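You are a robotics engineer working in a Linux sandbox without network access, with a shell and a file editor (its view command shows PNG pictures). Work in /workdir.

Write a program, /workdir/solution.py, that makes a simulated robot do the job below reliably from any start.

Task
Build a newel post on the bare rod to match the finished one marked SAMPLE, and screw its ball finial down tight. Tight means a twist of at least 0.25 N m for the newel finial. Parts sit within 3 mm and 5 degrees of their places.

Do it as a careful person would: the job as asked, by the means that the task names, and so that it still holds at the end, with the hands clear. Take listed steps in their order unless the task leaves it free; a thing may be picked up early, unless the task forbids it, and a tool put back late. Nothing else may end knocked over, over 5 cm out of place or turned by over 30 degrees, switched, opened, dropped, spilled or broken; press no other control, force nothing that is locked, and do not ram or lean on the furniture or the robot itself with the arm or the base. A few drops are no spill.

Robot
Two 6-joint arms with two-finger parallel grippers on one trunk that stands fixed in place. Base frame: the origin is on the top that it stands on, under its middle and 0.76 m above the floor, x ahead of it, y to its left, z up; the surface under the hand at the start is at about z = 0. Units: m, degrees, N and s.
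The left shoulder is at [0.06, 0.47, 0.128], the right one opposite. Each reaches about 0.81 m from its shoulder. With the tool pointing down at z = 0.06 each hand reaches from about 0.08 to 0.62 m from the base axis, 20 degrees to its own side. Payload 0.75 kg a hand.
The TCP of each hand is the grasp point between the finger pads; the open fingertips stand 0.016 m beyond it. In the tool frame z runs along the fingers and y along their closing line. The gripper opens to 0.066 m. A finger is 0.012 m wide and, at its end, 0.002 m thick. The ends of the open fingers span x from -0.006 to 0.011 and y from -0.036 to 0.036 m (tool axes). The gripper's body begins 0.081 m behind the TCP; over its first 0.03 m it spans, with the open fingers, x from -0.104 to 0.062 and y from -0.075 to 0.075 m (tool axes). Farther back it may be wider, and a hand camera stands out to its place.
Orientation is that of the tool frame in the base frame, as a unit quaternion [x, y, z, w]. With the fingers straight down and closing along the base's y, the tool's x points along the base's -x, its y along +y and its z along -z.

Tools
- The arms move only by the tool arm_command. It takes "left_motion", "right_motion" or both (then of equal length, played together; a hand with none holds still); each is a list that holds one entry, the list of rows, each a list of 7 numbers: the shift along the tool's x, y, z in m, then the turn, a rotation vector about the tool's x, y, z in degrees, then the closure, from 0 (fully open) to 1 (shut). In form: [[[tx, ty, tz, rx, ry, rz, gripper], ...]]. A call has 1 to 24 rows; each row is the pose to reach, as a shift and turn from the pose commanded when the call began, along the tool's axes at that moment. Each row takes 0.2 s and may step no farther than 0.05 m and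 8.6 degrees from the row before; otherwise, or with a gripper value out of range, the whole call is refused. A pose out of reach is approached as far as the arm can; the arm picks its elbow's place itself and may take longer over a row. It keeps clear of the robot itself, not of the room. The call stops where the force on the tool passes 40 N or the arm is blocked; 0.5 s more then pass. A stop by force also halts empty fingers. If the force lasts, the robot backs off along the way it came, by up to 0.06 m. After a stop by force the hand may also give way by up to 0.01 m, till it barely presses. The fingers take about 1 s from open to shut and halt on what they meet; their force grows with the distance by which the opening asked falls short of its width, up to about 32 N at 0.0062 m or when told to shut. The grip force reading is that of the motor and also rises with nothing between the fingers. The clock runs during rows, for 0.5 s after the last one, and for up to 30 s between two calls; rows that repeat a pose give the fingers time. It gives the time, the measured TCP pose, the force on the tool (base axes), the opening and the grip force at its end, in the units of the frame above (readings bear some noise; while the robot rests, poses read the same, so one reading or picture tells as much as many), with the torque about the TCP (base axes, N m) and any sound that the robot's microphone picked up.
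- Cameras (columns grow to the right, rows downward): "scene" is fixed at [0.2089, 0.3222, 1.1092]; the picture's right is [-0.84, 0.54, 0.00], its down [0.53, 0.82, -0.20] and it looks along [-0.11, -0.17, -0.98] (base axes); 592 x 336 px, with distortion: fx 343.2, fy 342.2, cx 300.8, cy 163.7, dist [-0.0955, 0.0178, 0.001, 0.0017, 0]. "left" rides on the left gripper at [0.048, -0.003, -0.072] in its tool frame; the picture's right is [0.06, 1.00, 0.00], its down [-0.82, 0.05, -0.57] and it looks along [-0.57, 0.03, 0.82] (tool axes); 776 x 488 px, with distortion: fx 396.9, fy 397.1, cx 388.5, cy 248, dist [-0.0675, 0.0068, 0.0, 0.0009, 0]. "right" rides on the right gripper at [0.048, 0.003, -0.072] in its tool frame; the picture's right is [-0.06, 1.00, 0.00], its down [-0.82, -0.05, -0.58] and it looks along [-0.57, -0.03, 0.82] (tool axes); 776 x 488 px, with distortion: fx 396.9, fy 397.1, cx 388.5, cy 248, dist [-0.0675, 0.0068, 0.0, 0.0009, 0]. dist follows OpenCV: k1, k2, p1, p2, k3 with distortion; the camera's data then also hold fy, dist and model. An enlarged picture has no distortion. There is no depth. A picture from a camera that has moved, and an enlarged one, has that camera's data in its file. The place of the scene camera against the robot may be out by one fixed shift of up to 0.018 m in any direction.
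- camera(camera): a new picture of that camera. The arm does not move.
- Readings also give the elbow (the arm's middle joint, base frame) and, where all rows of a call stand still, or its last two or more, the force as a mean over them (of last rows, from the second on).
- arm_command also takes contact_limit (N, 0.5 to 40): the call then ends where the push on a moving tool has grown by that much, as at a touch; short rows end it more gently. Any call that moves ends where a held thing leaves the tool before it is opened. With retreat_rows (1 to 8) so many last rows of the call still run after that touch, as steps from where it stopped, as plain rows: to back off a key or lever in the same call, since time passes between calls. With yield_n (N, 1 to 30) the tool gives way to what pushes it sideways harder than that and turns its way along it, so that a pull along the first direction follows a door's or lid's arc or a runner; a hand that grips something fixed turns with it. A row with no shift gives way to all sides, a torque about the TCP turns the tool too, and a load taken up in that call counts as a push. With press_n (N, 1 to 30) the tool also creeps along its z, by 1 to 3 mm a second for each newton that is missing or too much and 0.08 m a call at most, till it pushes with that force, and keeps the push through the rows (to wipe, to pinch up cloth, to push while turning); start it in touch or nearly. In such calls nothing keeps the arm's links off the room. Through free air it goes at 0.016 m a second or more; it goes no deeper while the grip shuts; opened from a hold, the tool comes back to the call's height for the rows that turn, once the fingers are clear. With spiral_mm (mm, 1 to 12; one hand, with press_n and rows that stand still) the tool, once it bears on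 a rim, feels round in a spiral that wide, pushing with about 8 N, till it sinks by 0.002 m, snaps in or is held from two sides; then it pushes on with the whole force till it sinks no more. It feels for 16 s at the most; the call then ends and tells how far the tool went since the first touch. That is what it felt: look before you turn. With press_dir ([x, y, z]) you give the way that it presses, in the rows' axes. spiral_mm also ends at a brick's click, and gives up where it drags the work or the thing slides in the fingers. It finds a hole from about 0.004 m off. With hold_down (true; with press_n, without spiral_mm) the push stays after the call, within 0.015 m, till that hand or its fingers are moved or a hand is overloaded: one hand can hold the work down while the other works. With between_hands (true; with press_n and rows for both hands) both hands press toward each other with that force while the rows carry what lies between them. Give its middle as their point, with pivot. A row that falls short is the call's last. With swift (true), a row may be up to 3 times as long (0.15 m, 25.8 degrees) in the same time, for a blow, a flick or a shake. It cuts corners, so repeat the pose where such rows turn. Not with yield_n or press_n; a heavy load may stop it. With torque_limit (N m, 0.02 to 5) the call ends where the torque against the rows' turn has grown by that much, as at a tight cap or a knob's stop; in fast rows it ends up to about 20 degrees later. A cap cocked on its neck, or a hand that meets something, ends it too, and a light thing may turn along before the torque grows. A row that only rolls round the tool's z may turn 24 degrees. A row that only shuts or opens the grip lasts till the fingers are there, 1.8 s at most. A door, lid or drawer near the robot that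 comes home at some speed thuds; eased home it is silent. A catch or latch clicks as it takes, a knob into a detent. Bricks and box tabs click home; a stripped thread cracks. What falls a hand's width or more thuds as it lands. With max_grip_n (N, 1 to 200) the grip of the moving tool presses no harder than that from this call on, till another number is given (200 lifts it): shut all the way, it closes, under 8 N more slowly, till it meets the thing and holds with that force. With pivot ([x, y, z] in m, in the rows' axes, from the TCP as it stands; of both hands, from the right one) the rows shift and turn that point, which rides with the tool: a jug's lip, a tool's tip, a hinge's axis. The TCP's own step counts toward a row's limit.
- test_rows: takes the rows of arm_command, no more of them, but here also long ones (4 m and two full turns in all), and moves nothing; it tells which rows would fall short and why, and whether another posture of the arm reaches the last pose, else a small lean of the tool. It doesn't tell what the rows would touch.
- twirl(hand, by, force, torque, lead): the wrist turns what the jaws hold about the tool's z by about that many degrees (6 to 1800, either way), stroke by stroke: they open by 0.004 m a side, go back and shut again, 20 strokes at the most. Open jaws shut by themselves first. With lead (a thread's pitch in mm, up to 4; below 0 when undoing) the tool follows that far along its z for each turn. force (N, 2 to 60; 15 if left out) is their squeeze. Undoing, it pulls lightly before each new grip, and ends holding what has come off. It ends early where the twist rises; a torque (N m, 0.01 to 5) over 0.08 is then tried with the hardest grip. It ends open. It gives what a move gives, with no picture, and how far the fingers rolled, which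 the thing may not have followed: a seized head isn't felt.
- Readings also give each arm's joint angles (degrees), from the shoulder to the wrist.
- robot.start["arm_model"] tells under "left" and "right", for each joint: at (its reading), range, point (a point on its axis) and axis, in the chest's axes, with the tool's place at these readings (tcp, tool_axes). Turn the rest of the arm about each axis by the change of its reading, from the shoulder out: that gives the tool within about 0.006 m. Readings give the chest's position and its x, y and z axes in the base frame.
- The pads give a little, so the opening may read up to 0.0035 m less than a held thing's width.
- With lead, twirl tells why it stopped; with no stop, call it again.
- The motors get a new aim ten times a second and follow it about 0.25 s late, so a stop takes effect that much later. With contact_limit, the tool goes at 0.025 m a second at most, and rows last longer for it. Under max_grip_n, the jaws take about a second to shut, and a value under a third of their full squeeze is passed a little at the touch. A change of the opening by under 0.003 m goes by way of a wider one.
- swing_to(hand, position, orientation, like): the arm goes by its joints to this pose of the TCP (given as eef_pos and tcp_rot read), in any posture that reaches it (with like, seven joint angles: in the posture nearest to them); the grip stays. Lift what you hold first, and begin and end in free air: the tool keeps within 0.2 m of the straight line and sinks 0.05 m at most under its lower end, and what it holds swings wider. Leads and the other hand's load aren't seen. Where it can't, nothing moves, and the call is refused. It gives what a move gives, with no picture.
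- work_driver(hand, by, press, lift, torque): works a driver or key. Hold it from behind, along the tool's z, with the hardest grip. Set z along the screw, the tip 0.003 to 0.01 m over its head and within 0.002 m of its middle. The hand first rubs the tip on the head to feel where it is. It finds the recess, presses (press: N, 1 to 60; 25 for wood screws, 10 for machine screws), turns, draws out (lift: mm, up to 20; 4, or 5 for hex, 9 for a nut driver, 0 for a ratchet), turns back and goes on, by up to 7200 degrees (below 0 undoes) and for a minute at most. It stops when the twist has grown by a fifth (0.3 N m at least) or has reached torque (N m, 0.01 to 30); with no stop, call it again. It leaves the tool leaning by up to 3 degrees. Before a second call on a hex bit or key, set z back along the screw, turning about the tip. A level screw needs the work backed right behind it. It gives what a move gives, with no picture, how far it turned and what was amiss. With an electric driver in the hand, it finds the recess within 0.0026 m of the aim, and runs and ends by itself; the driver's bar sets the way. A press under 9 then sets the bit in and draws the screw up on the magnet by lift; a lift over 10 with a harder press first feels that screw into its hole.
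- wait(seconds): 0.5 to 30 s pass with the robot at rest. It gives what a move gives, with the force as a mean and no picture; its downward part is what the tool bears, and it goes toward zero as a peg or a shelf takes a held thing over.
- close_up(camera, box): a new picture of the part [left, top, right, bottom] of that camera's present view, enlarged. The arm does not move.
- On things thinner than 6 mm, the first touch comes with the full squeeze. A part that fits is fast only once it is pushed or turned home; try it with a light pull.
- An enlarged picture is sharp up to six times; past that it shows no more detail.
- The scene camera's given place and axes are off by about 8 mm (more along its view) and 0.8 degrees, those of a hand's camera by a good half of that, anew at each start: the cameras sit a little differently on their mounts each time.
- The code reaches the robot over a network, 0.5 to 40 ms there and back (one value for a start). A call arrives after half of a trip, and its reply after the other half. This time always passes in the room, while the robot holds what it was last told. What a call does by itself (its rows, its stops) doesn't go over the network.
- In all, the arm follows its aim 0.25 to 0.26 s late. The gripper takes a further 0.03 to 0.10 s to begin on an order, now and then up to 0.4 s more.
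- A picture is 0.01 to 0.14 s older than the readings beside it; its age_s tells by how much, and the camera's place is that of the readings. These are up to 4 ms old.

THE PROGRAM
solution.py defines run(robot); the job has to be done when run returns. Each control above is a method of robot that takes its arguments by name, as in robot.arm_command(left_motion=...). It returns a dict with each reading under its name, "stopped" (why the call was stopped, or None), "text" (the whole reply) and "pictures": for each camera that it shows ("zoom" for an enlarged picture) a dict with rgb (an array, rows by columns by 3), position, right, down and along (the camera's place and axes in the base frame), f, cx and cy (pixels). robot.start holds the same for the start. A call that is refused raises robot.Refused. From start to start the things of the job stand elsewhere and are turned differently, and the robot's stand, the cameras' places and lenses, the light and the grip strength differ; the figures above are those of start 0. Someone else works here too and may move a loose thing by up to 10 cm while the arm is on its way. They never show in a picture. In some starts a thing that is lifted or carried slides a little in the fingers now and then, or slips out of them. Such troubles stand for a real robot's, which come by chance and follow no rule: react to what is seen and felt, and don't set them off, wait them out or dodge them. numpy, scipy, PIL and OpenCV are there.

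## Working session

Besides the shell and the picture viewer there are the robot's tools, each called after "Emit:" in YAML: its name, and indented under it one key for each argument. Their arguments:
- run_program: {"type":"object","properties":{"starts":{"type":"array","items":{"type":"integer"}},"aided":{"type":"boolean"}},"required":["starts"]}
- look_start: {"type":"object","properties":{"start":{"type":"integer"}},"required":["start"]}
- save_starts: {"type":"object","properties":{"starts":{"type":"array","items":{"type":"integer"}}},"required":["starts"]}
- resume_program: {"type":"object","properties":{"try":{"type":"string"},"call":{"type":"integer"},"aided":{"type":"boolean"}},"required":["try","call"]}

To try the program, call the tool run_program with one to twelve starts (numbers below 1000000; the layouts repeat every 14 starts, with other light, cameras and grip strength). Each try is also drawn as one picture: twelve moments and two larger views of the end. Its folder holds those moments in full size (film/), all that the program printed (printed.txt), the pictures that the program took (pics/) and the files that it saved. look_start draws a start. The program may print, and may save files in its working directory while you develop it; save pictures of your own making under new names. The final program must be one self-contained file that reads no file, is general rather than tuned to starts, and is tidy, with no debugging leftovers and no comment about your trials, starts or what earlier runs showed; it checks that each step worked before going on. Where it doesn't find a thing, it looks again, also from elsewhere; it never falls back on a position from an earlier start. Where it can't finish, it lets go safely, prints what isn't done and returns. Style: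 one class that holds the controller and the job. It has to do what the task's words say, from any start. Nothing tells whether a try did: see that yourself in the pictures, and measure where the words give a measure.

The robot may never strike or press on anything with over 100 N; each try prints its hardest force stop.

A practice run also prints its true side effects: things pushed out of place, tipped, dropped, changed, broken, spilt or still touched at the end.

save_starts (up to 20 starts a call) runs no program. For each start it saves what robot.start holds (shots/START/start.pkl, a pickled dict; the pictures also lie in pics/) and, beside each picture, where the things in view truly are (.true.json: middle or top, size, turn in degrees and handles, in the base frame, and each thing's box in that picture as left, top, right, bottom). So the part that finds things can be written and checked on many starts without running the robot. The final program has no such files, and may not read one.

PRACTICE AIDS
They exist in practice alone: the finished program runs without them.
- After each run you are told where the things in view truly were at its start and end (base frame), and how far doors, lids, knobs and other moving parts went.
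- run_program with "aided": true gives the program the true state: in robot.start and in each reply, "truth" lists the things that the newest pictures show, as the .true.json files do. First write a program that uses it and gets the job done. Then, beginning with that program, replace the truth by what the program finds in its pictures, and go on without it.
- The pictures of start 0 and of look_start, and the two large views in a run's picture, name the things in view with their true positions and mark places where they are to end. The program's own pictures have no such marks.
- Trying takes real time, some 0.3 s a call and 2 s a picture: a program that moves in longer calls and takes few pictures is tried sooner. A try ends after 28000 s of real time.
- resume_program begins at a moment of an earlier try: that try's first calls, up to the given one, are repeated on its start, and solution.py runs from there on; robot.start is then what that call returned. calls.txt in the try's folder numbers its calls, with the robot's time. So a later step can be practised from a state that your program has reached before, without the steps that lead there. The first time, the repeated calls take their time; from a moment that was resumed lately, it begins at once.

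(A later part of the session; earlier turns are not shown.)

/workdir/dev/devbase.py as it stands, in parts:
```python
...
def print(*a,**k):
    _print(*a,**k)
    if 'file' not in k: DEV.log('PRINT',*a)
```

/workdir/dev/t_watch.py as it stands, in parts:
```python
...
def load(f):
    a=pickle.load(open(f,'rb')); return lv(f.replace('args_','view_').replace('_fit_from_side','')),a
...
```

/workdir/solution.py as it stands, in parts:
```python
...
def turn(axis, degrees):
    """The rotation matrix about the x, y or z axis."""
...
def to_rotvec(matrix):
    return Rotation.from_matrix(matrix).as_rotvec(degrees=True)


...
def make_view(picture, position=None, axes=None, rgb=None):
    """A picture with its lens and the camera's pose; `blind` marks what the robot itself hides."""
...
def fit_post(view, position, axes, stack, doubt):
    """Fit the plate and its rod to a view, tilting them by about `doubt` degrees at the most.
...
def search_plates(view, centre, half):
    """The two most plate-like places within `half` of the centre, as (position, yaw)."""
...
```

View /workdir/v.png

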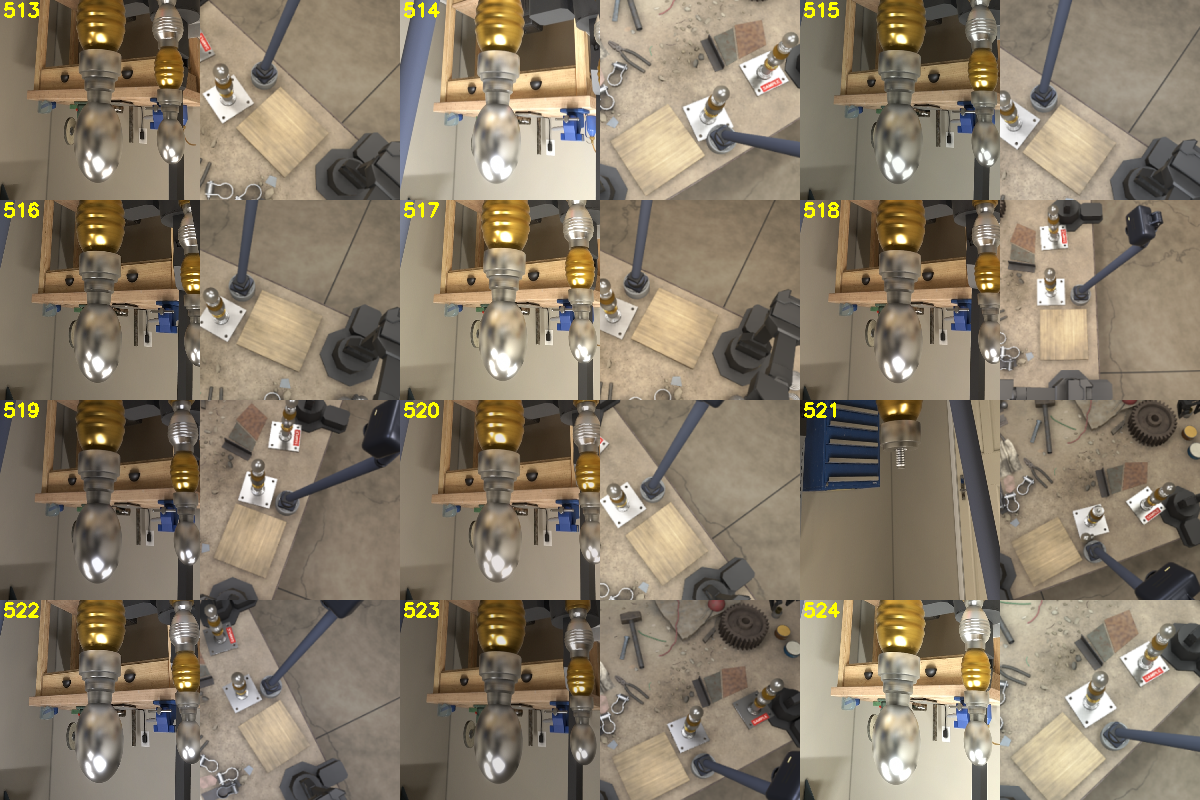

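```bash
cd /workdir && python3 - <<'EOF'
import glob,cv2,numpy as np
d='runs/055_start521/pics/'
fs=sorted(glob.glob(d+'*_left.png'),key=lambda f:int(f.split('/')[-1].split('_')[0]))
fs=[f for f in fs if int(f.split('/')[-1].split('_')[0])>=405]
print([f.split('/')[-1][:3] for f in fs])
ims=[]
for f in fs[:24]:
    im=cv2.resize(cv2.imread(f),(388,244),interpolation=cv2.INTER_AREA); cv2.putText(im,f.split('/')[-1][:3],(3,16),0,.6,(0,255,255),2); ims.append(im)
while len(ims)%4: ims.append(ims[0]*0)
cv2.imwrite('v.png',np.vstack([np.hstack(ims[i:i+4]) for i in range(0,len(ims),4)]))
EOF
```

```text
['406', '408', '410', '413', '418', '420', '422', '429', '431', '434', '436', '442', '447', '449', '451', '457', '459', '462', '464', '473', '476', '483', '485', '487', '493', '495', '498', '500', '509', '512', '519', '521', '523', '529', '531', '534', '536']
```

View /workdir/v.png

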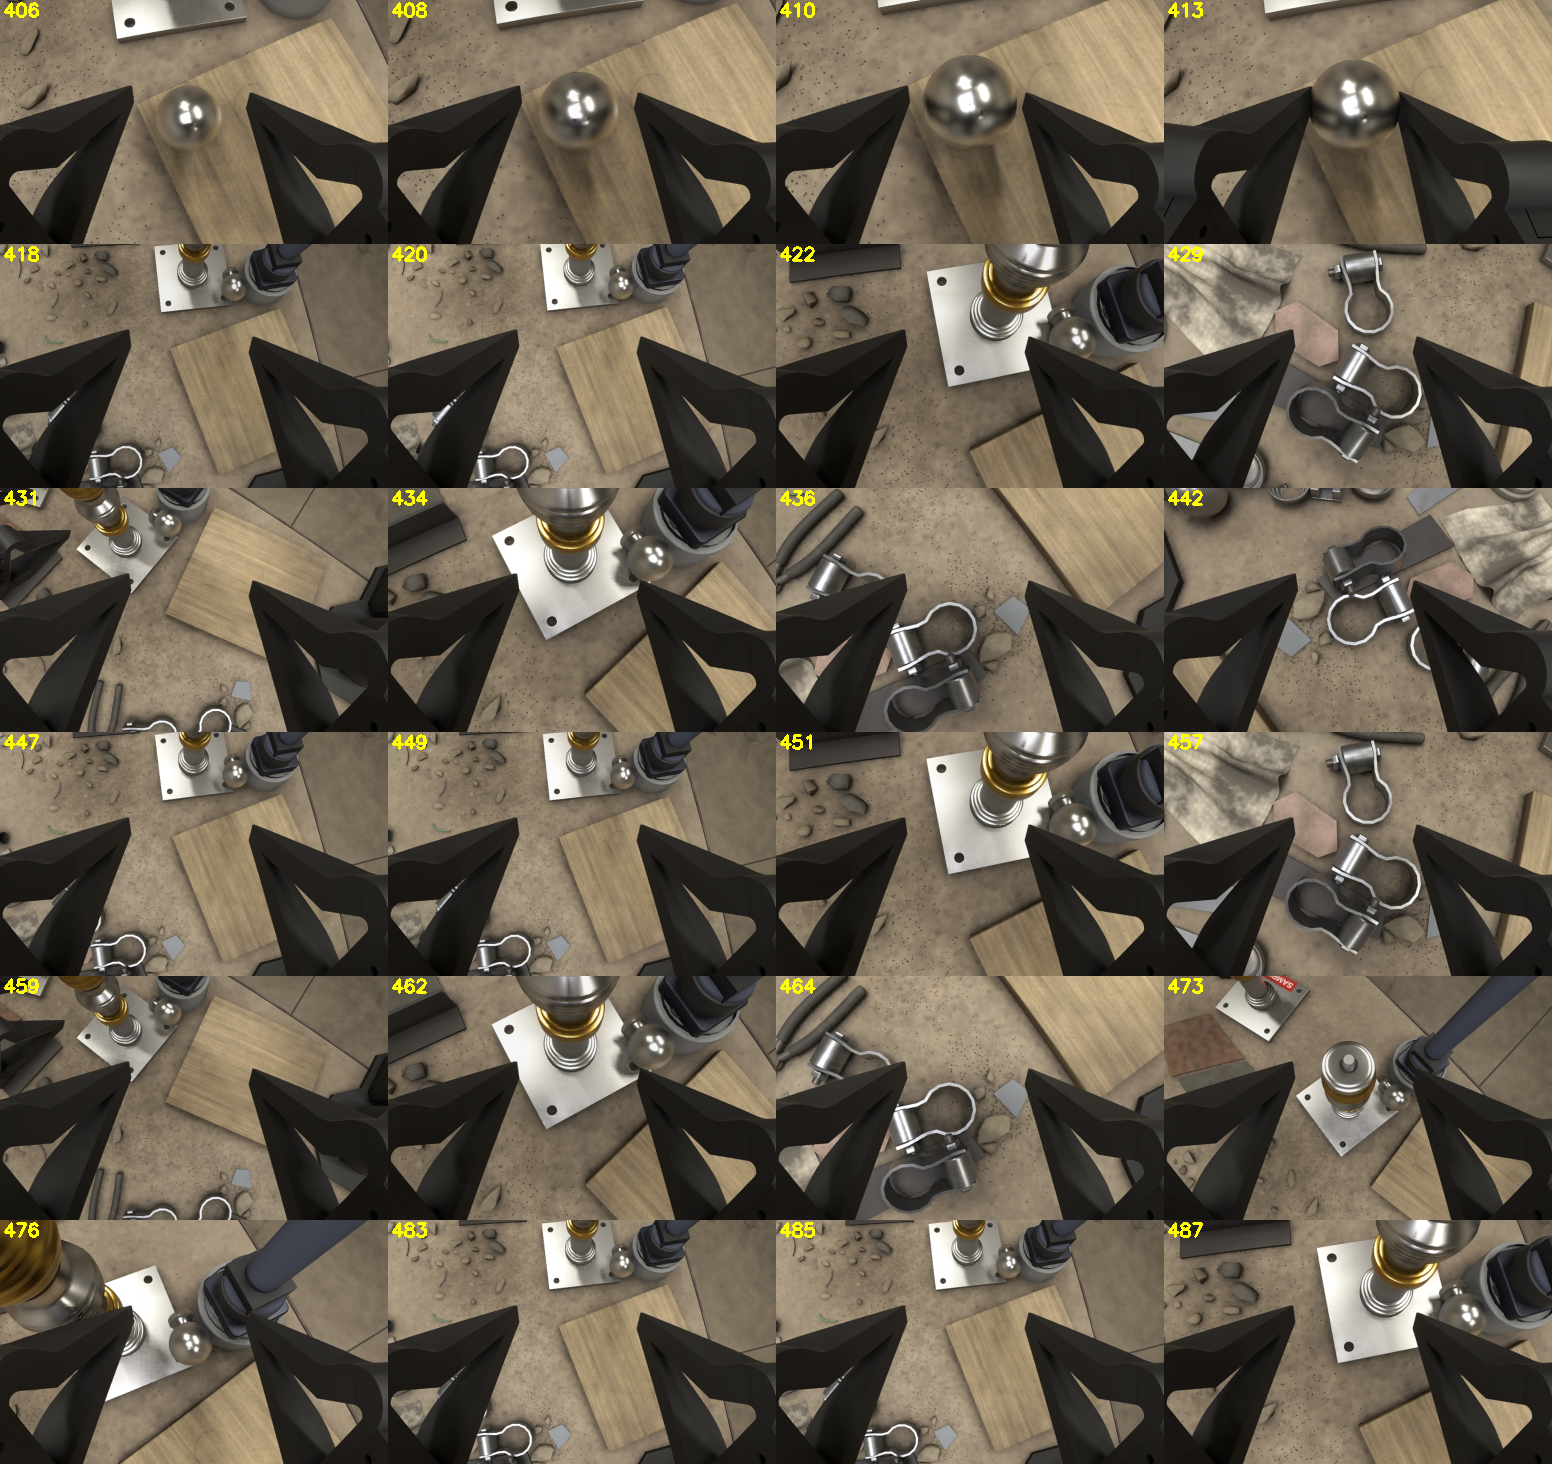

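Emit:
run_program:
  starts: [525,526,527,528,529,530,531,532,533,534,535,536]

```text
start 525: the program ran to its end; ended at 955 s after 599 calls; force stops 1, the hardest at 41 N; side effects: none; picture: runs/056_start525/film.png
truly, at the start (base frame, m): 
truly, at the end (base frame, m): 
Setback: the foot cover slipped out of the fingers.
Setback: the foot cover isn't where it was.
Setback: the urn slipped out of the fingers.
Setback: the finial slipped out of the fingers.
Setback: the finial lies on its side.
Setback: the finial lies on its side.
Setback: the finial slipped out of the fingers.
Setback: the finial lies on its side.
Setback: the finial slipped out of the fingers.
Setback: the left arm was stopped: stopped in row 22 (left hand): the force on the tool passed its limit at 41 N (the readings are from after the stop); the commanded pose is now the measured one.
Setback: the finial lies on its side.
Giving up: the finial couldn't be put on the rod. Not done: finial.

start 526: the program ran to its end; ended at 556 s after 265 calls; force stops 0; side effects: none; picture: runs/056_start526/film.png
truly, at the start (base frame, m): newel foot plate middle [0.133, -0.03, 0.118], turned -94.0 degrees; newel foot cover middle [0.077, 0.119, 0.026], turned -89.0 degrees; newel tube middle [0.144, 0.28, 0.043], turned -89.0 degrees; newel collar middle [0.014, 0.277, 0.023], turned -89.0 degrees; newel urn middle [0.146, 0.195, 0.045], turned -89.0 degrees; newel bead middle [0.063, 0.213, 0.038], turned -89.0 degrees; newel neck ring middle [0.001, 0.157, 0.023], turned -89.0 degrees; newel finial middle [0.157, 0.11, 0.045], turned -89.0 degrees; gear wheel middle [0.512, -0.521, 0.04], turned -90.0 degrees; cement flake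 middle [0.394, -0.38, 0.002], turned 29.0 degrees; cement flake middle [0.458, -0.39, 0.002], turned 71.0 degrees; cement flake middle [0.448, -0.354, 0.002], turned 48.0 degrees; cement flake middle [0.482, -0.376, 0.002], turned -57.0 degrees; cement flake middle [0.487, -0.335, 0.002], turned 35.0 degrees; wire end middle [0.461, -0.314, 0.001], turned -47.0 degrees; cement flake middle [0.426, -0.3, 0.002], turned 13.0 degrees
truly, at the end (base frame, m): 
Setback: the plate isn't to be seen from above.
Setback: the plate isn't to be seen from above.
Setback: the plate isn't to be seen from above.
Setback: the plate isn't to be seen from above.
Setback: the plate isn't to be seen from above.
Setback: the plate isn't to be seen from above.
Setback: the plate isn't to be seen from above.
Setback: the plate isn't to be seen from above.
Giving up: the things for the job weren't all found. Not done: foot cover, tube, collar, urn, bead, neck ring, finial.

start 527: the program ran to its end; ended at 695 s after 463 calls; force stops 0; side effects: none; picture: runs/056_start527/film.png
truly, at the start (base frame, m): newel foot plate middle [0.158, -0.03, 0.118], turned -100.0 degrees; newel foot cover middle [0.1, 0.122, 0.026], turned -90.0 degrees; newel tube middle [0.169, 0.283, 0.043], turned -90.0 degrees; newel collar middle [0.039, 0.282, 0.023], turned -90.0 degrees; newel urn middle [0.17, 0.198, 0.045], turned -90.0 degrees; newel bead middle [0.088, 0.217, 0.038], turned -90.0 degrees; newel neck ring middle [0.025, 0.162, 0.023], turned -90.0 degrees; newel finial middle [0.18, 0.113, 0.045], turned -90.0 degrees; gear wheel middle [0.512, -0.521, 0.04], turned -90.0 degrees; cement flake middle [0.394, -0.38, 0.002], turned 29.0 degrees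; cement flake middle [0.458, -0.39, 0.002], turned 71.0 degrees; cement flake middle [0.448, -0.354, 0.002], turned 48.0 degrees; cement flake middle [0.487, -0.335, 0.002], turned 35.0 degrees; wire end middle [0.461, -0.314, 0.001], turned -47.0 degrees; cement flake middle [0.426, -0.3, 0.002], turned 13.0 degrees; rusty plate middle [0.296, -0.332, 0.002], turned -90.0 degrees
truly, at the end (base frame, m): 
truly, parts that move: pliers handle turns from 0 (shut) to 32 (open) degrees: 0 at the start, 0 to 0 on the way, 0 at the end
The post is built, and its finial is screwed down with 0.43 N m.

start 528: the program ran to its end; ended at 713 s after 493 calls; force stops 0; side effects: none; picture: runs/056_start528/film.png
truly, at the start (base frame, m): newel foot plate middle [0.145, -0.024, 0.118], turned -98.0 degrees; newel foot cover middle [0.093, 0.134, 0.026], turned -86.0 degrees; newel tube middle [0.153, 0.298, 0.043], turned -86.0 degrees; newel collar middle [0.024, 0.29, 0.023], turned -86.0 degrees; newel urn middle [0.159, 0.214, 0.045], turned -86.0 degrees; newel bead middle [0.076, 0.228, 0.038], turned -86.0 degrees; newel neck ring middle [0.016, 0.169, 0.023], turned -86.0 degrees; newel finial middle [0.174, 0.129, 0.045], turned -86.0 degrees; gear wheel middle [0.512, -0.521, 0.04], turned -90.0 degrees; cement flake middle [0.394, -0.38, 0.002], turned 29.0 degrees; cement flake middle [0.458, -0.39, 0.002], turned 71.0 degrees; cement flake middle [0.448, -0.354, 0.002], turned 48.0 degrees; cement flake middle [0.482, -0.376, 0.002], turned -57.0 degrees; clamp nut middle [0.34, 0.317, 0.03], turned -6.0 degrees; gate clamp middle [0.374, 0.335, 0.026], turned -6.0 degrees; cement flake middle [0.487, -0.335, 0.002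], turned 35.0 degrees
truly, at the end (base frame, m): 
Setback: the tube isn't where it was.
The post is built, and its finial is screwed down with 0.46 N m.

start 529: the program ran to its end; ended at 752 s after 518 calls; force stops 0; side effects: none; picture: runs/056_start529/film.png
truly, at the start (base frame, m): newel foot plate middle [0.143, -0.031, 0.118], turned -89.0 degrees; newel foot cover middle [0.094, 0.112, 0.026], turned -90.0 degrees; newel tube middle [0.165, 0.271, 0.043], turned -90.0 degrees; newel collar middle [0.035, 0.272, 0.023], turned -90.0 degrees; newel urn middle [0.165, 0.186, 0.045], turned -90.0 degrees; newel bead middle [0.083, 0.207, 0.038], turned -90.0 degrees; newel neck ring middle [0.019, 0.152, 0.023], turned -90.0 degrees; newel finial middle [0.174, 0.101, 0.045], turned -90.0 degrees; gear wheel middle [0.512, -0.521, 0.04], turned -90.0 degrees; cement flake middle [0.394, -0.38, 0.002], turned 29.0 degrees; cement flake middle [0.458, -0.39, 0.002], turned 71.0 degrees; cement flake middle [0.448, -0.354, 0.002], turned 48.0 degrees; cement flake middle [0.482, -0.376, 0.002], turned -57.0 degrees; cement flake middle [0.487, -0.335, 0.002], turned 35.0 degrees; wire end middle [0.461, -0.314, 0.001], turned -47.0 degrees; cement flake middle [0.426, -0.3, 0.002], turned 13.0 degrees
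truly, at the end (base frame, m): 
truly, parts that move: pliers handle turns from 0 (shut) to 32 (open) degrees: 0 at the start, 0 to 0 on the way, 0 at the end
Setback: the neck ring slipped out of the fingers.
Setback: the finial slipped out of the fingers.
The post is built, and its finial is screwed down with 0.46 N m.

start 530: the program ran to its end; ended at 688 s after 472 calls; force stops 0; side effects: none; picture: runs/056_start530/film.png
truly, at the start (base frame, m): newel foot plate middle [0.136, -0.019, 0.118], turned -93.0 degrees; newel foot cover middle [0.087, 0.124, 0.026], turned -88.0 degrees; newel tube middle [0.152, 0.286, 0.043], turned -88.0 degrees; newel collar middle [0.022, 0.282, 0.023], turned -88.0 degrees; newel urn middle [0.155, 0.201, 0.045], turned -88.0 degrees; newel bead middle [0.072, 0.219, 0.038], turned -88.0 degrees; newel neck ring middle [0.011, 0.162, 0.023], turned -88.0 degrees; newel finial middle [0.167, 0.116, 0.045], turned -88.0 degrees; gear wheel middle [0.512, -0.521, 0.04], turned -90.0 degrees; cement flake middle [0.394, -0.38, 0.002], turned 29.0 degrees; cement flake middle [0.458, -0.39, 0.002], turned 71.0 degrees; cement flake middle [0.448, -0.354, 0.002], turned 48.0 degrees; cement flake middle [0.482, -0.376, 0.002], turned -57.0 degrees; cement flake middle [0.487, -0.335, 0.002], turned 35.0 degrees; wire end middle [0.461, -0.314, 0.001], turned -47.0 degrees; cement flake middle [0.426, -0.3, 0.002], turned 13.0 degrees
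truly, at the end (base frame, m): 
The post is built, and its finial is screwed down with 0.48 N m.

start 531: the program ran to its end; ended at 694 s after 477 calls; force stops 0; side effects: none; picture: runs/056_start531/film.png
truly, at the start (base frame, m): newel foot plate middle [0.147, -0.018, 0.118], turned -86.0 degrees; newel foot cover middle [0.078, 0.131, 0.026], turned -89.0 degrees; newel tube middle [0.145, 0.292, 0.043], turned -89.0 degrees; newel collar middle [0.015, 0.29, 0.023], turned -89.0 degrees; newel urn middle [0.147, 0.207, 0.045], turned -89.0 degrees; newel bead middle [0.065, 0.225, 0.038], turned -89.0 degrees; newel neck ring middle [0.003, 0.169, 0.023], turned -89.0 degrees; newel finial middle [0.159, 0.122, 0.045], turned -89.0 degrees; gear wheel middle [0.512, -0.521, 0.04], turned -90.0 degrees; cement flake middle [0.394, -0.38, 0.002], turned 29.0 degrees; cement flake middle [0.458, -0.39, 0.002], turned 71.0 degrees; cement flake middle [0.448, -0.354, 0.002], turned 48.0 degrees; cement flake middle [0.482, -0.376, 0.002], turned -57.0 degrees; wire end middle [0.461, -0.314, 0.001], turned -47.0 degrees; cement flake middle [0.426, -0.3, 0.002], turned 13.0 degrees; rusty plate middle [0.296, -0.332, 0.002], turned -90.0 degrees
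truly, at the end (base frame, m): 
Setback: the finial slipped out of the fingers.
The post is built, and its finial is screwed down with 0.44 N m.

start 532: the program ran to its end; ended at 686 s after 485 calls; force stops 0; side effects: none; picture: runs/056_start532/film.png
truly, at the start (base frame, m): newel foot plate middle [0.146, -0.022, 0.118], turned -89.0 degrees; newel foot cover middle [0.087, 0.12, 0.026], turned -90.0 degrees; newel tube middle [0.156, 0.28, 0.043], turned -90.0 degrees; newel collar middle [0.026, 0.279, 0.023], turned -90.0 degrees; newel urn middle [0.157, 0.195, 0.045], turned -90.0 degrees; newel bead middle [0.074, 0.214, 0.038], turned -90.0 degrees; newel neck ring middle [0.012, 0.159, 0.023], turned -90.0 degrees; newel finial middle [0.167, 0.11, 0.045], turned -90.0 degrees; gear wheel middle [0.512, -0.521, 0.04], turned -90.0 degrees; cement flake middle [0.394, -0.38, 0.002], turned 29.0 degrees; cement flake middle [0.458, -0.39, 0.002], turned 71.0 degrees; cement flake middle [0.448, -0.354, 0.002], turned 48.0 degrees; cement flake middle [0.482, -0.376, 0.002], turned -57.0 degrees; cement flake middle [0.487, -0.335, 0.002], turned 35.0 degrees; wire end middle [0.461, -0.314, 0.001], turned -47.0 degrees; cement flake middle [0.426, -0.3, 0.002], turned 13.0 degrees
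truly, at the end (base frame, m): 
Setback: the bead slipped out of the fingers.
The post is built, and its finial is screwed down with 0.40 N m.

start 533: the program ran to its end; ended at 711 s after 496 calls; force stops 0; side effects: none; picture: runs/056_start533/film.png
truly, at the start (base frame, m): 
truly, at the end (base frame, m): newel foot plate middle [0.139, -0.017, 0.118], turned -85.0 degrees; newel foot cover middle [0.14, -0.017, 0.021], turned 143.0 degrees; newel tube middle [0.139, -0.017, 0.059], turned -101.0 degrees; newel collar middle [0.14, -0.017, 0.095], turned -72.0 degrees; newel urn middle [0.14, -0.017, 0.133], turned -117.0 degrees; newel bead middle [0.14, -0.017, 0.186], turned -81.0 degrees; newel neck ring middle [0.139, -0.017, 0.217], turned -91.0 degrees; newel finial middle [0.139, -0.017, 0.255], turned -179.0 degrees; ball finial middle [0.317, 0.55, 0.034], turned 151.0 degrees; ball finial middle [0.229, 0.521, 0.031], turned 37.0 degrees; gate clamp middle [0.374, 0.335, 0.026], turned -6.0 degrees; gear wheel middle [0.512, -0.521, 0.04], turned -90.0 degrees; end cap middle [0.444, 0.441, 0.009], turned 0.0 degrees; cement flake middle [0.394, -0.38, 0.002], turned 29.0 degrees; cement flake middle [0.458, -0.39, 0.002], turned 71.0 degrees; stone chip middle [0.304, 0.342, 0.004], turned -27.0 degrees
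Setback: the collar isn't where it was.
Setback: the left arm was stopped: a pose was out of reach.
The post is built, and its finial is screwed down with 0.58 N m.

start 534: the program ran to its end; ended at 677 s after 470 calls; force stops 0; side effects: none; picture: runs/056_start534/film.png
truly, at the start (base frame, m): newel foot plate middle [0.133, -0.022, 0.118], turned -90.0 degrees; newel foot cover middle [0.081, 0.135, 0.026], turned -88.0 degrees; newel tube middle [0.147, 0.296, 0.043], turned -88.0 degrees; newel collar middle [0.017, 0.293, 0.023], turned -88.0 degrees; newel urn middle [0.149, 0.211, 0.045], turned -88.0 degrees; newel bead middle [0.067, 0.229, 0.038], turned -88.0 degrees; newel neck ring middle [0.005, 0.173, 0.023], turned -88.0 degrees; newel finial middle [0.161, 0.127, 0.045], turned -88.0 degrees; gear wheel middle [0.512, -0.521, 0.04], turned -90.0 degrees; cement flake middle [0.394, -0.38, 0.002], turned 29.0 degrees; cement flake middle [0.458, -0.39, 0.002], turned 71.0 degrees; cement flake middle [0.448, -0.354, 0.002], turned 48.0 degrees; cement flake middle [0.482, -0.376, 0.002], turned -57.0 degrees; cement flake middle [0.487, -0.335, 0.002], turned 35.0 degrees; wire end middle [0.461, -0.314, 0.001], turned -47.0 degrees; cement flake middle [0.426, -0.3, 0.002], turned 13.0 degrees
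truly, at the end (base frame, m): 
The post is built, and its finial is screwed down with 0.42 N m.

start 535: the program ran to its end; ended at 708 s after 477 calls; force stops 0; side effects: none; picture: runs/056_start535/film.png
truly, at the start (base frame, m): newel foot plate middle [0.139, -0.037, 0.118], turned -95.0 degrees; newel foot cover middle [0.09, 0.13, 0.026], turned -81.0 degrees; newel tube middle [0.133, 0.299, 0.043], turned -81.0 degrees; newel collar middle [0.005, 0.279, 0.023], turned -81.0 degrees; newel urn middle [0.147, 0.216, 0.045], turned -81.0 degrees; newel bead middle [0.063, 0.222, 0.038], turned -81.0 degrees; newel neck ring middle [0.01, 0.158, 0.023], turned -81.0 degrees; newel finial middle [0.171, 0.133, 0.045], turned -81.0 degrees; gear wheel middle [0.512, -0.521, 0.04], turned -90.0 degrees; cement flake middle [0.394, -0.38, 0.002], turned 29.0 degrees; cement flake middle [0.458, -0.39, 0.002], turned 71.0 degrees; cement flake middle [0.448, -0.354, 0.002], turned 48.0 degrees; cement flake middle [0.482, -0.376, 0.002], turned -57.0 degrees; cement flake middle [0.487, -0.335, 0.002], turned 35.0 degrees; wire end middle [0.461, -0.314, 0.001], turned -47.0 degrees; cement flake middle [0.426, -0.3, 0.002], turned 13.0 degrees
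truly, at the end (base frame, m): 
The post is built, and its finial is screwed down with 0.44 N m.

start 536: the program ran to its end; ended at 688 s after 460 calls; force stops 0; side effects: none; picture: runs/056_start536/film.png
truly, at the start (base frame, m): newel foot plate middle [0.132, -0.032, 0.118], turned -88.0 degrees; newel foot cover middle [0.095, 0.136, 0.026], turned -83.0 degrees; newel tube middle [0.143, 0.303, 0.043], turned -83.0 degrees; newel collar middle [0.014, 0.286, 0.023], turned -83.0 degrees; newel urn middle [0.154, 0.219, 0.045], turned -83.0 degrees; newel bead middle [0.07, 0.228, 0.038], turned -83.0 degrees; newel neck ring middle [0.015, 0.166, 0.023], turned -83.0 degrees; newel finial middle [0.175, 0.136, 0.045], turned -83.0 degrees; gear wheel middle [0.512, -0.521, 0.04], turned -90.0 degrees; cement flake middle [0.394, -0.38, 0.002], turned 29.0 degrees; cement flake middle [0.458, -0.39, 0.002], turned 71.0 degrees; clamp nut middle [0.34, 0.317, 0.03], turned -6.0 degrees; gate clamp middle [0.374, 0.335, 0.026], turned -6.0 degrees; cement flake middle [0.448, -0.354, 0.002], turned 48.0 degrees; cement flake middle [0.482, -0.376, 0.002], turned -57.0 degrees; stone chip middle [0.304, 0.342, 0.004], turned -27.0 degrees
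truly, at the end (base frame, m): 
truly, parts that move: pliers handle turns from 0 (shut) to 32 (open) degrees: 0 at the start, 0 to 0 on the way, 0 at the end
The post is built, and its finial is screwed down with 0.51 N m.
```

```bash
cd /workdir; python3 - <<'EOF'
import glob,cv2,numpy as np
d='runs/056_start526/pics/'
fs=sorted(glob.glob(d+'*.png'),key=lambda f:int(f.split('/')[-1].split('_')[0]))
print(len(fs),[f.split('/')[-1][:-4] for f in fs[:30]])
ims=[]
for f in [f for f in fs if 'scene' not in f][2:22]:
    im=cv2.resize(cv2.imread(f),(388,244),interpolation=cv2.INTER_AREA); cv2.putText(im,f.split('/')[-1][:-4],(3,16),0,.6,(0,255,255),2); ims.append(im)
while len(ims)%4: ims.append(ims[0]*0)
cv2.imwrite('v.png',np.vstack([np.hstack(ims[i:i+4]) for i in range(0,len(ims),4)]))
EOF
```

```text
115 ['000_scene', '000_left', '000_right', '005_left', '008_right', '012_left', '015_left', '021_right', '023_right', '026_right', '028_right', '031_right', '033_right', '036_right', '038_right', '041_right', '043_right', '049_left', '051_right', '055_left', '058_left', '064_right', '066_right', '069_right', '071_right', '074_right', '076_right', '079_right', '081_right', '084_right']
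```

View /workdir/v.png

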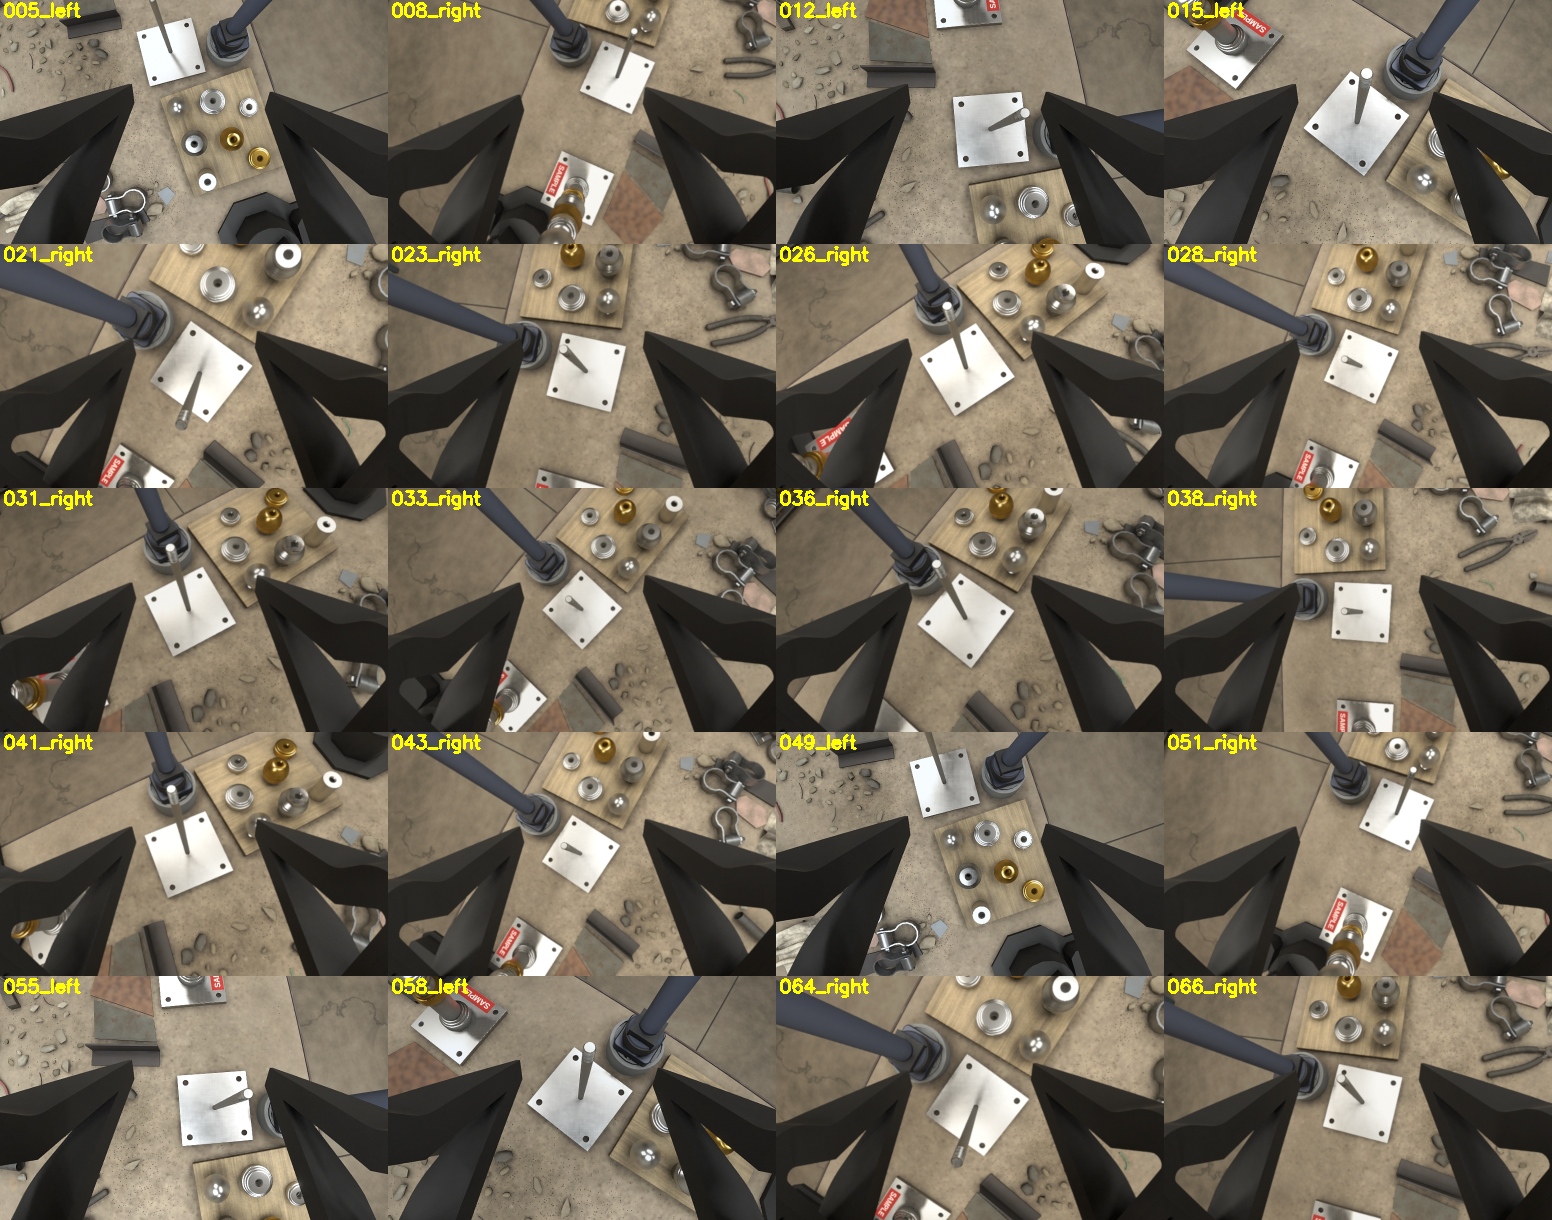

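```bash
cd /workdir && cat dev/ld.py; cat runs/056_start526/pics/026_right.json | head -c 700; echo; cat > dev/t526.py <<'EOF'
import sys,json,cv2,numpy as np
sys.path.insert(0,'/workdir')
import solution as S
def view(run,n):
    b=f'/workdir/runs/{run}/pics/{n}'
    p=json.load(open(b+'.json')); p['rgb']=cv2.imread(b+'.png')[...,::-1]
    return S.make_view(p)
if __name__=='__main__':
  for n in '012_left 015_left 021_right 023_right 026_right 031_right 036_right 041_right'.split():
    v=view('056_start526',n)
    for pos,yaw in S.search_plates(v,np.array([.11,-.0,0]),0.16)[:1]:
        f=S.fit_post(v,pos,S.turn('z',yaw),[],4)
        print(n,pos.round(3),yaw,'sup %.2f plate %.2f rod %.2f'%(f.support,f.plate_support,f.rod_support),f.position.round(4),S.to_rotvec(f.axes).round(1),'cam',v.position.round(3))
EOF
python3 dev/t526.py
```

```text
import sys,glob,pickle
exec(open('/workdir/src/a_head.py').read()+open('/workdir/src/b_vision.py').read())
np.set_printoptions(precision=1,suppress=True,linewidth=170)
def lv(f):
    d=pickle.load(open(f,'rb')); v=SimpleNamespace(**d)
    v.rgb=cv2.imdecode(d['png'],1).astype(np.float32)/0.6
    sm=cv2.GaussianBlur(v.rgb,(0,0),0.9); v.gradient=[cv2.Sobel(sm,-1,*o,ksize=3)/8 for o in ((1,0),(0,1))]
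    v.fields={}; v.heeded=1; v.colours=true_colours(v,d.get('gains',np.ones(3,np.float32)))
    return v
def bgr(v,S=1): return cv2.resize(np.clip(v.rgb[:,:,::-1]*.9,0,255).astype(np.uint8),None,fx=S,fy=S,interpolation=cv2.INTER_CUBIC)
def draw(im,view,edges,fit=None,S=1):
    u=project(view,edges[:,:3])
    for i,a in enumerate(u):
        c=(0,255,0) if fit is None or len(fit.confirmed)!=len(u) or fit.confirmed[i] else ((0,0,255) if fit.visible[i] else (255,0,0))
        cv2.circle(im,(int((a[0]+.5)*S),int((a[1]+.5)*S)),1,c,-1)
def tile(ims,cols,out='/workdir/v.png'):
    H=max(i.shape[0] for i in ims);W=max(i.shape[1] for i in ims); R=-(-len(ims)//cols)
    M=np.zeros((R*H,cols*W,3),np.uint8)
    for k,i in enumerate(ims): M[k//cols*H:k//cols*H+i.shape[0],k%cols*W:k%cols*W+i.shape[1]]=i
    cv2.imwrite(out,M)
{"position": [0.2209, -0.0561, 0.3747], "right": [0.5795, 0.8139, -0.0409], "down": [0.7984, -0.5771, -0.1715], "along": [-0.1632, 0.0667, -0.9843], "f": 396.9, "cx": 388.5, "cy": 248.0, "fy": 397.1, "dist": [-0.0675, 0.0068, 0.0, 0.0009, 0], "model": "radial", "age_s": 0.106}
012_left [ 0.13  -0.014  0.   ] 84 sup 0.98 plate 0.98 rod 0.99 [ 0.1301 -0.0147 -0.0007] [ 1.8  0.1 84.3] cam [ 0.192 -0.009  0.399]
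015_left [ 0.13 -0.02  0.  ] 84 sup 0.98 plate 0.97 rod 0.99 [ 0.1312 -0.019   0.0065] [ 0.6  1.7 83.3] cam [0.193 0.004 0.374]
021_right [ 0.152 -0.024  0.   ] 87 sup 0.96 plate 0.99 rod 0.85 [ 0.1535 -0.0273 -0.0151] [-3.7 -3.1 87.3] cam [0.108 0.042 0.359]
023_right [ 0.16  -0.034  0.   ] 87 sup 0.98 plate 1.00 rod 0.90 [ 0.1592 -0.0329 -0.0186] [-4.3 -2.9 87.1] cam [ 0.172 -0.057  0.407]
026_right [ 0.152 -0.036  0.   ] 87 sup 0.94 plate 0.99 rod 0.90 [ 0.1489 -0.0359 -0.0275] [-4.2 -1.6 87.6] cam [ 0.221 -0.056  0.375]
031_right [ 0.16  -0.042  0.   ] 87 sup 0.43 plate 0.49 rod 0.39 [ 0.1494 -0.032  -0.0033] [-0.2 -0.3 87. ] cam [ 0.226 -0.048  0.377]
036_right [ 0.16  -0.046  0.   ] 87 sup 0.50 plate 0.50 rod 0.44 [ 0.1562 -0.0421 -0.0096] [-6.7 -1.8 87.5] cam [ 0.208 -0.068  0.374]
041_right [ 0.158 -0.04   0.   ] 87 sup 0.41 plate 0.51 rod 0.33 [ 0.1554 -0.0392 -0.0042] [-3.1 -5.7 86.2] cam [ 0.23  -0.042  0.377]
```

```bash
cd /workdir && python3 - <<'EOF'
import glob,cv2,numpy as np
d='runs/056_start525/pics/'
fs=sorted(glob.glob(d+'*_left.png'),key=lambda f:int(f.split('/')[-1].split('_')[0]))
fs=[f for f in fs if int(f.split('/')[-1].split('_')[0])>=425]
print([f.split('/')[-1][:3] for f in fs])
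ims=[]
for f in fs[-63:]:
    im=cv2.resize(cv2.imread(f)[:400,110:670],(224,160),interpolation=cv2.INTER_AREA); cv2.putText(im,f.split('/')[-1][:3],(3,16),0,.6,(0,255,255),2); ims.append(im)
while len(ims)%7: ims.append(ims[0]*0)
cv2.imwrite('v.png',np.vstack([np.hstack(ims[i:i+7]) for i in range(0,len(ims),7)]))
EOF
```

```text
['425', '435', '440', '443', '446', '448', '450', '453', '458', '463', '466', '474', '476', '478', '480', '482', '499', '505', '508', '515', '517', '519', '521', '530', '532', '534', '536', '538', '540', '542', '547', '551', '560', '563', '571', '573', '575', '577', '591', '596', '599', '601', '603', '605', '608', '614', '616', '618', '620', '623', '625', '627', '629', '631', '633', '635', '638', '640', '645', '648']
```

View /workdir/v.png

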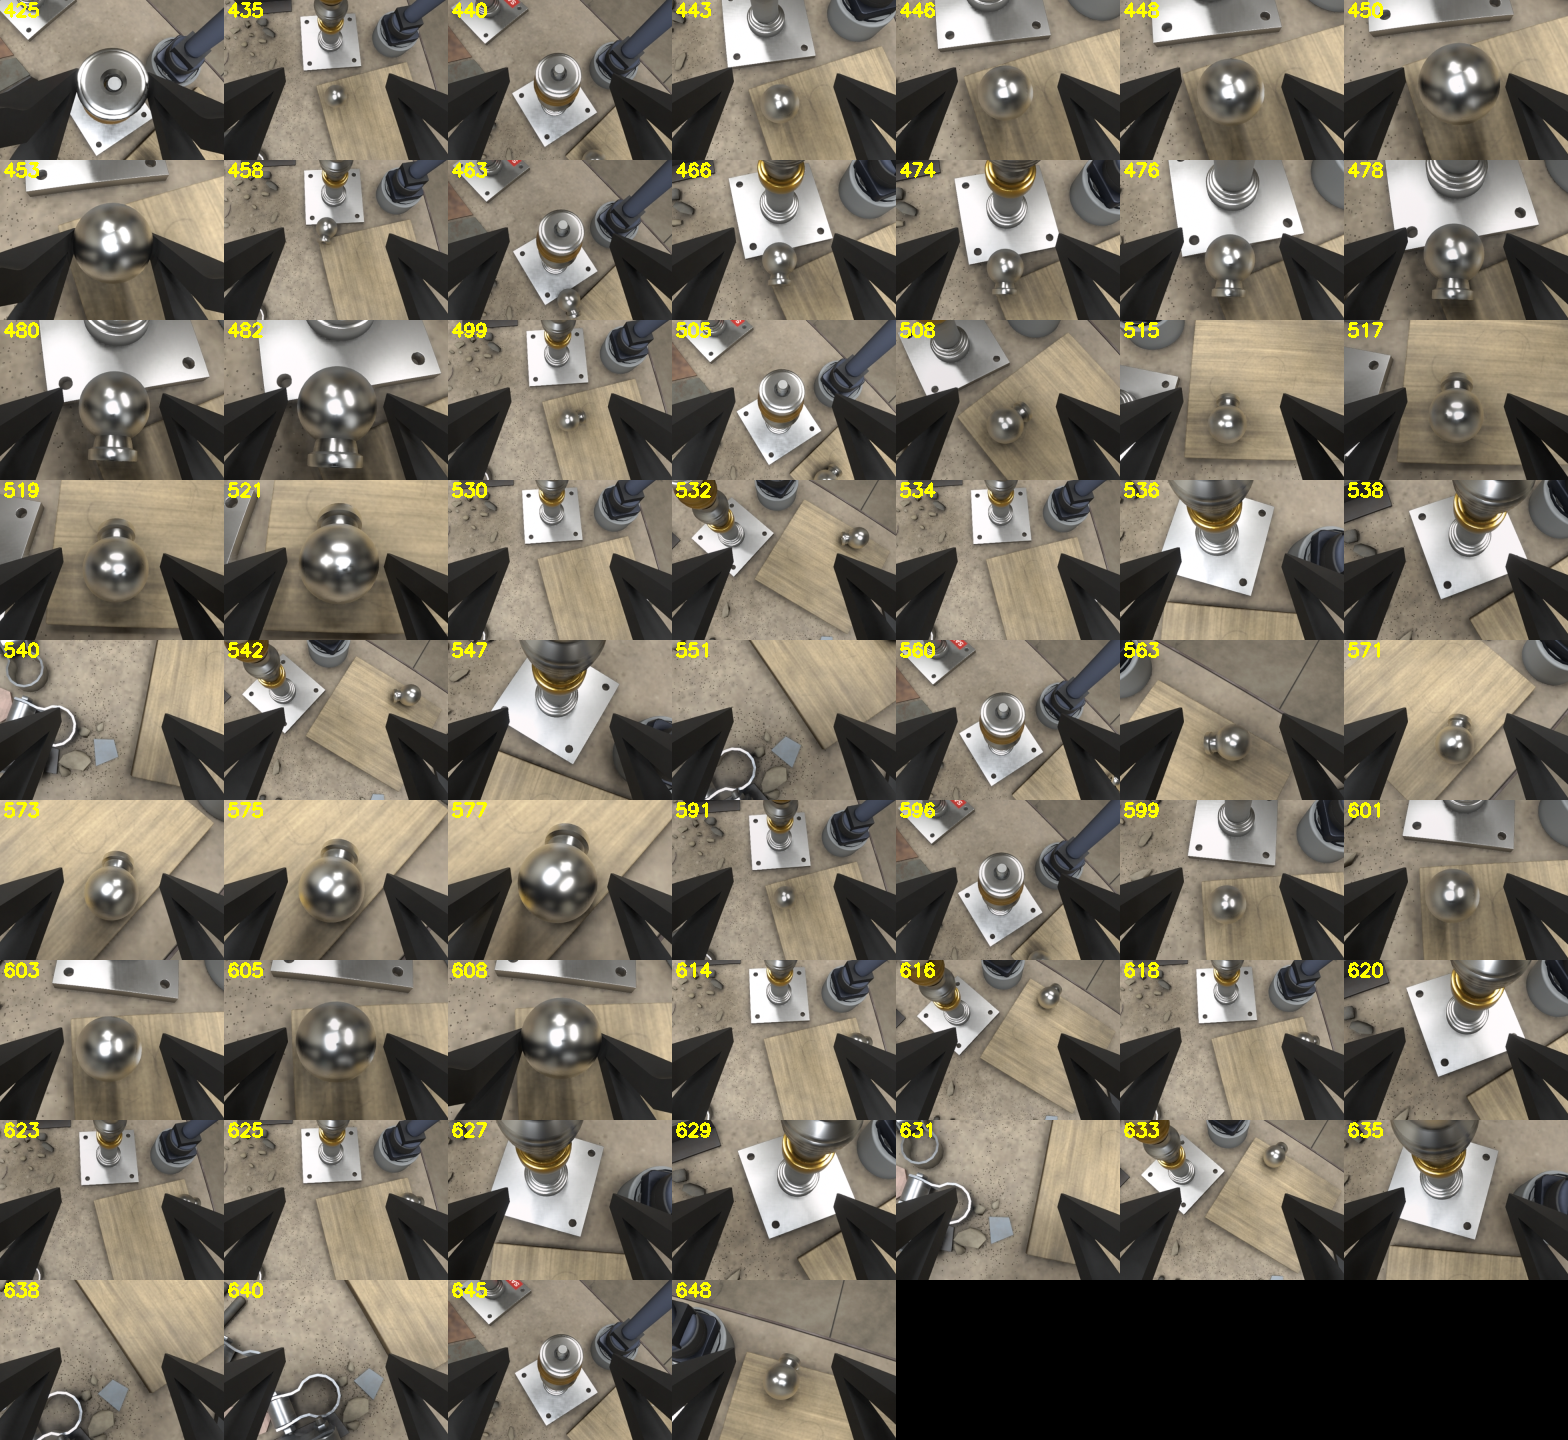

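```bash
cd /workdir && python3 - <<'EOF'
import glob,json
d='runs/056_start525/'
fs=sorted([f for f in glob.glob(d+'pics/*.png') if '/000_' not in f],key=lambda f:int(f.split('/')[-1].split('_')[0]))
calls=[l.split() for l in open(d+'calls.txt') if l[0].isdigit()]
cams=[c for c in calls if c[-1] in('camera','close_up')]
print(len(fs),len(cams))
for f,c in list(zip(fs,cams))[-22:]:
    j=json.load(open(f[:-4]+'.json')); print(f.split('/')[-1],c[0],c[1],j['position'],j['along'])
print([(c[0],c[1],c[3][:3]) for c in calls if 555<int(c[0])<575])
EOF
cat > dev/e43.py <<'EOF'
def run(robot):
    import cv2
    for k,v in robot.start.items():
        if k.startswith('left') or k in('stopped','t'): print(k,v)
    for c in ('scene','left','right'):
        p=robot.camera(camera=c)['pictures'][c]
    robot.close_up(camera='scene',box=[230,90,430,260])
EOF
```

```text
225 225
599_left.png 548 862.5 [0.1925, 0.1429, 0.2418] [-0.1429, -0.1634, -0.9762]
601_left.png 550 866.4 [0.1946, 0.1439, 0.1871] [-0.1392, -0.1667, -0.9762]
603_left.png 552 868.2 [0.1946, 0.1446, 0.1628] [-0.1347, -0.1686, -0.9764]
605_left.png 554 870.0 [0.1961, 0.1446, 0.1413] [-0.1289, -0.1724, -0.9766]
608_left.png 557 872.7 [0.1962, 0.1462, 0.1421] [-0.1336, -0.181, -0.9744]
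614_left.png 562 880.6 [0.2082, 0.1592, 0.3752] [-0.1505, -0.0774, -0.9856]
616_left.png 564 883.9 [0.2235, 0.1335, 0.3758] [-0.164, 0.0155, -0.9864]
618_left.png 566 887.4 [0.2065, 0.1597, 0.3766] [-0.1467, -0.0786, -0.986]
620_left.png 568 889.8 [0.2295, 0.0337, 0.2311] [-0.1666, -0.046, -0.9849]
623_left.png 571 901.1 [0.2096, 0.1609, 0.3826] [-0.1472, -0.0932, -0.9847]
625_left.png 573 902.3 [0.2098, 0.1592, 0.3747] [-0.153, -0.0797, -0.985]
627_left.png 575 905.5 [0.1462, 0.0534, 0.2243] [-0.1202, -0.0813, -0.9894]
629_left.png 577 910.1 [0.2306, 0.0324, 0.233] [-0.1623, -0.0532, -0.9853]
631_left.png 579 914.0 [0.2573, 0.3113, 0.2357] [-0.0879, -0.1565, -0.9838]
633_left.png 581 918.4 [0.2247, 0.1311, 0.3726] [-0.1611, 0.0178, -0.9868]
635_left.png 583 923.1 [0.146, 0.052, 0.2286] [-0.1223, -0.0922, -0.9882]
638_left.png 585 928.8 [0.2718, 0.292, 0.2325] [-0.1471, -0.0766, -0.9861]
640_left.png 587 930.8 [0.3242, 0.2859, 0.2315] [-0.1469, -0.0793, -0.986]
642_right.png 589 934.0 [0.3574, -0.2464, 0.2593] [-0.6551, 0.6607, -0.3662]
643_zoom.png 590 934.3 [0.3576, -0.2464, 0.2596] [-0.655, 0.6615, -0.3651]
645_left.png 592 938.2 [0.1984, 0.0039, 0.3711] [-0.2144, -0.0635, -0.9747]
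648_left.png 595 942.1 [0.0526, 0.1341, 0.2438] [-0.2209, 0.033, -0.9748]
[('556', '872.7', 'arm'), ('557', '872.7', 'cam'), ('558', '875.4', 'arm'), ('559', '877.5', 'arm'), ('560', '878.8', 'arm'), ('561', '880.6', 'arm'), ('562', '880.6', 'cam'), ('563', '883.9', 'arm'), ('564', '883.9', 'cam'), ('565', '887.4', 'arm'), ('566', '887.4', 'cam'), ('567', '889.8', 'arm'), ('568', '889.8', 'cam'), ('569', '895.8', 'arm'), ('570', '901.1', 'arm'), ('571', '901.1', 'cam'), ('572', '902.3', 'arm'), ('573', '902.3', 'cam'), ('574', '905.5', 'arm')]
```

```bash
cd /workdir && cp dev/e43.py solution.py
```

```text
(no output)
```

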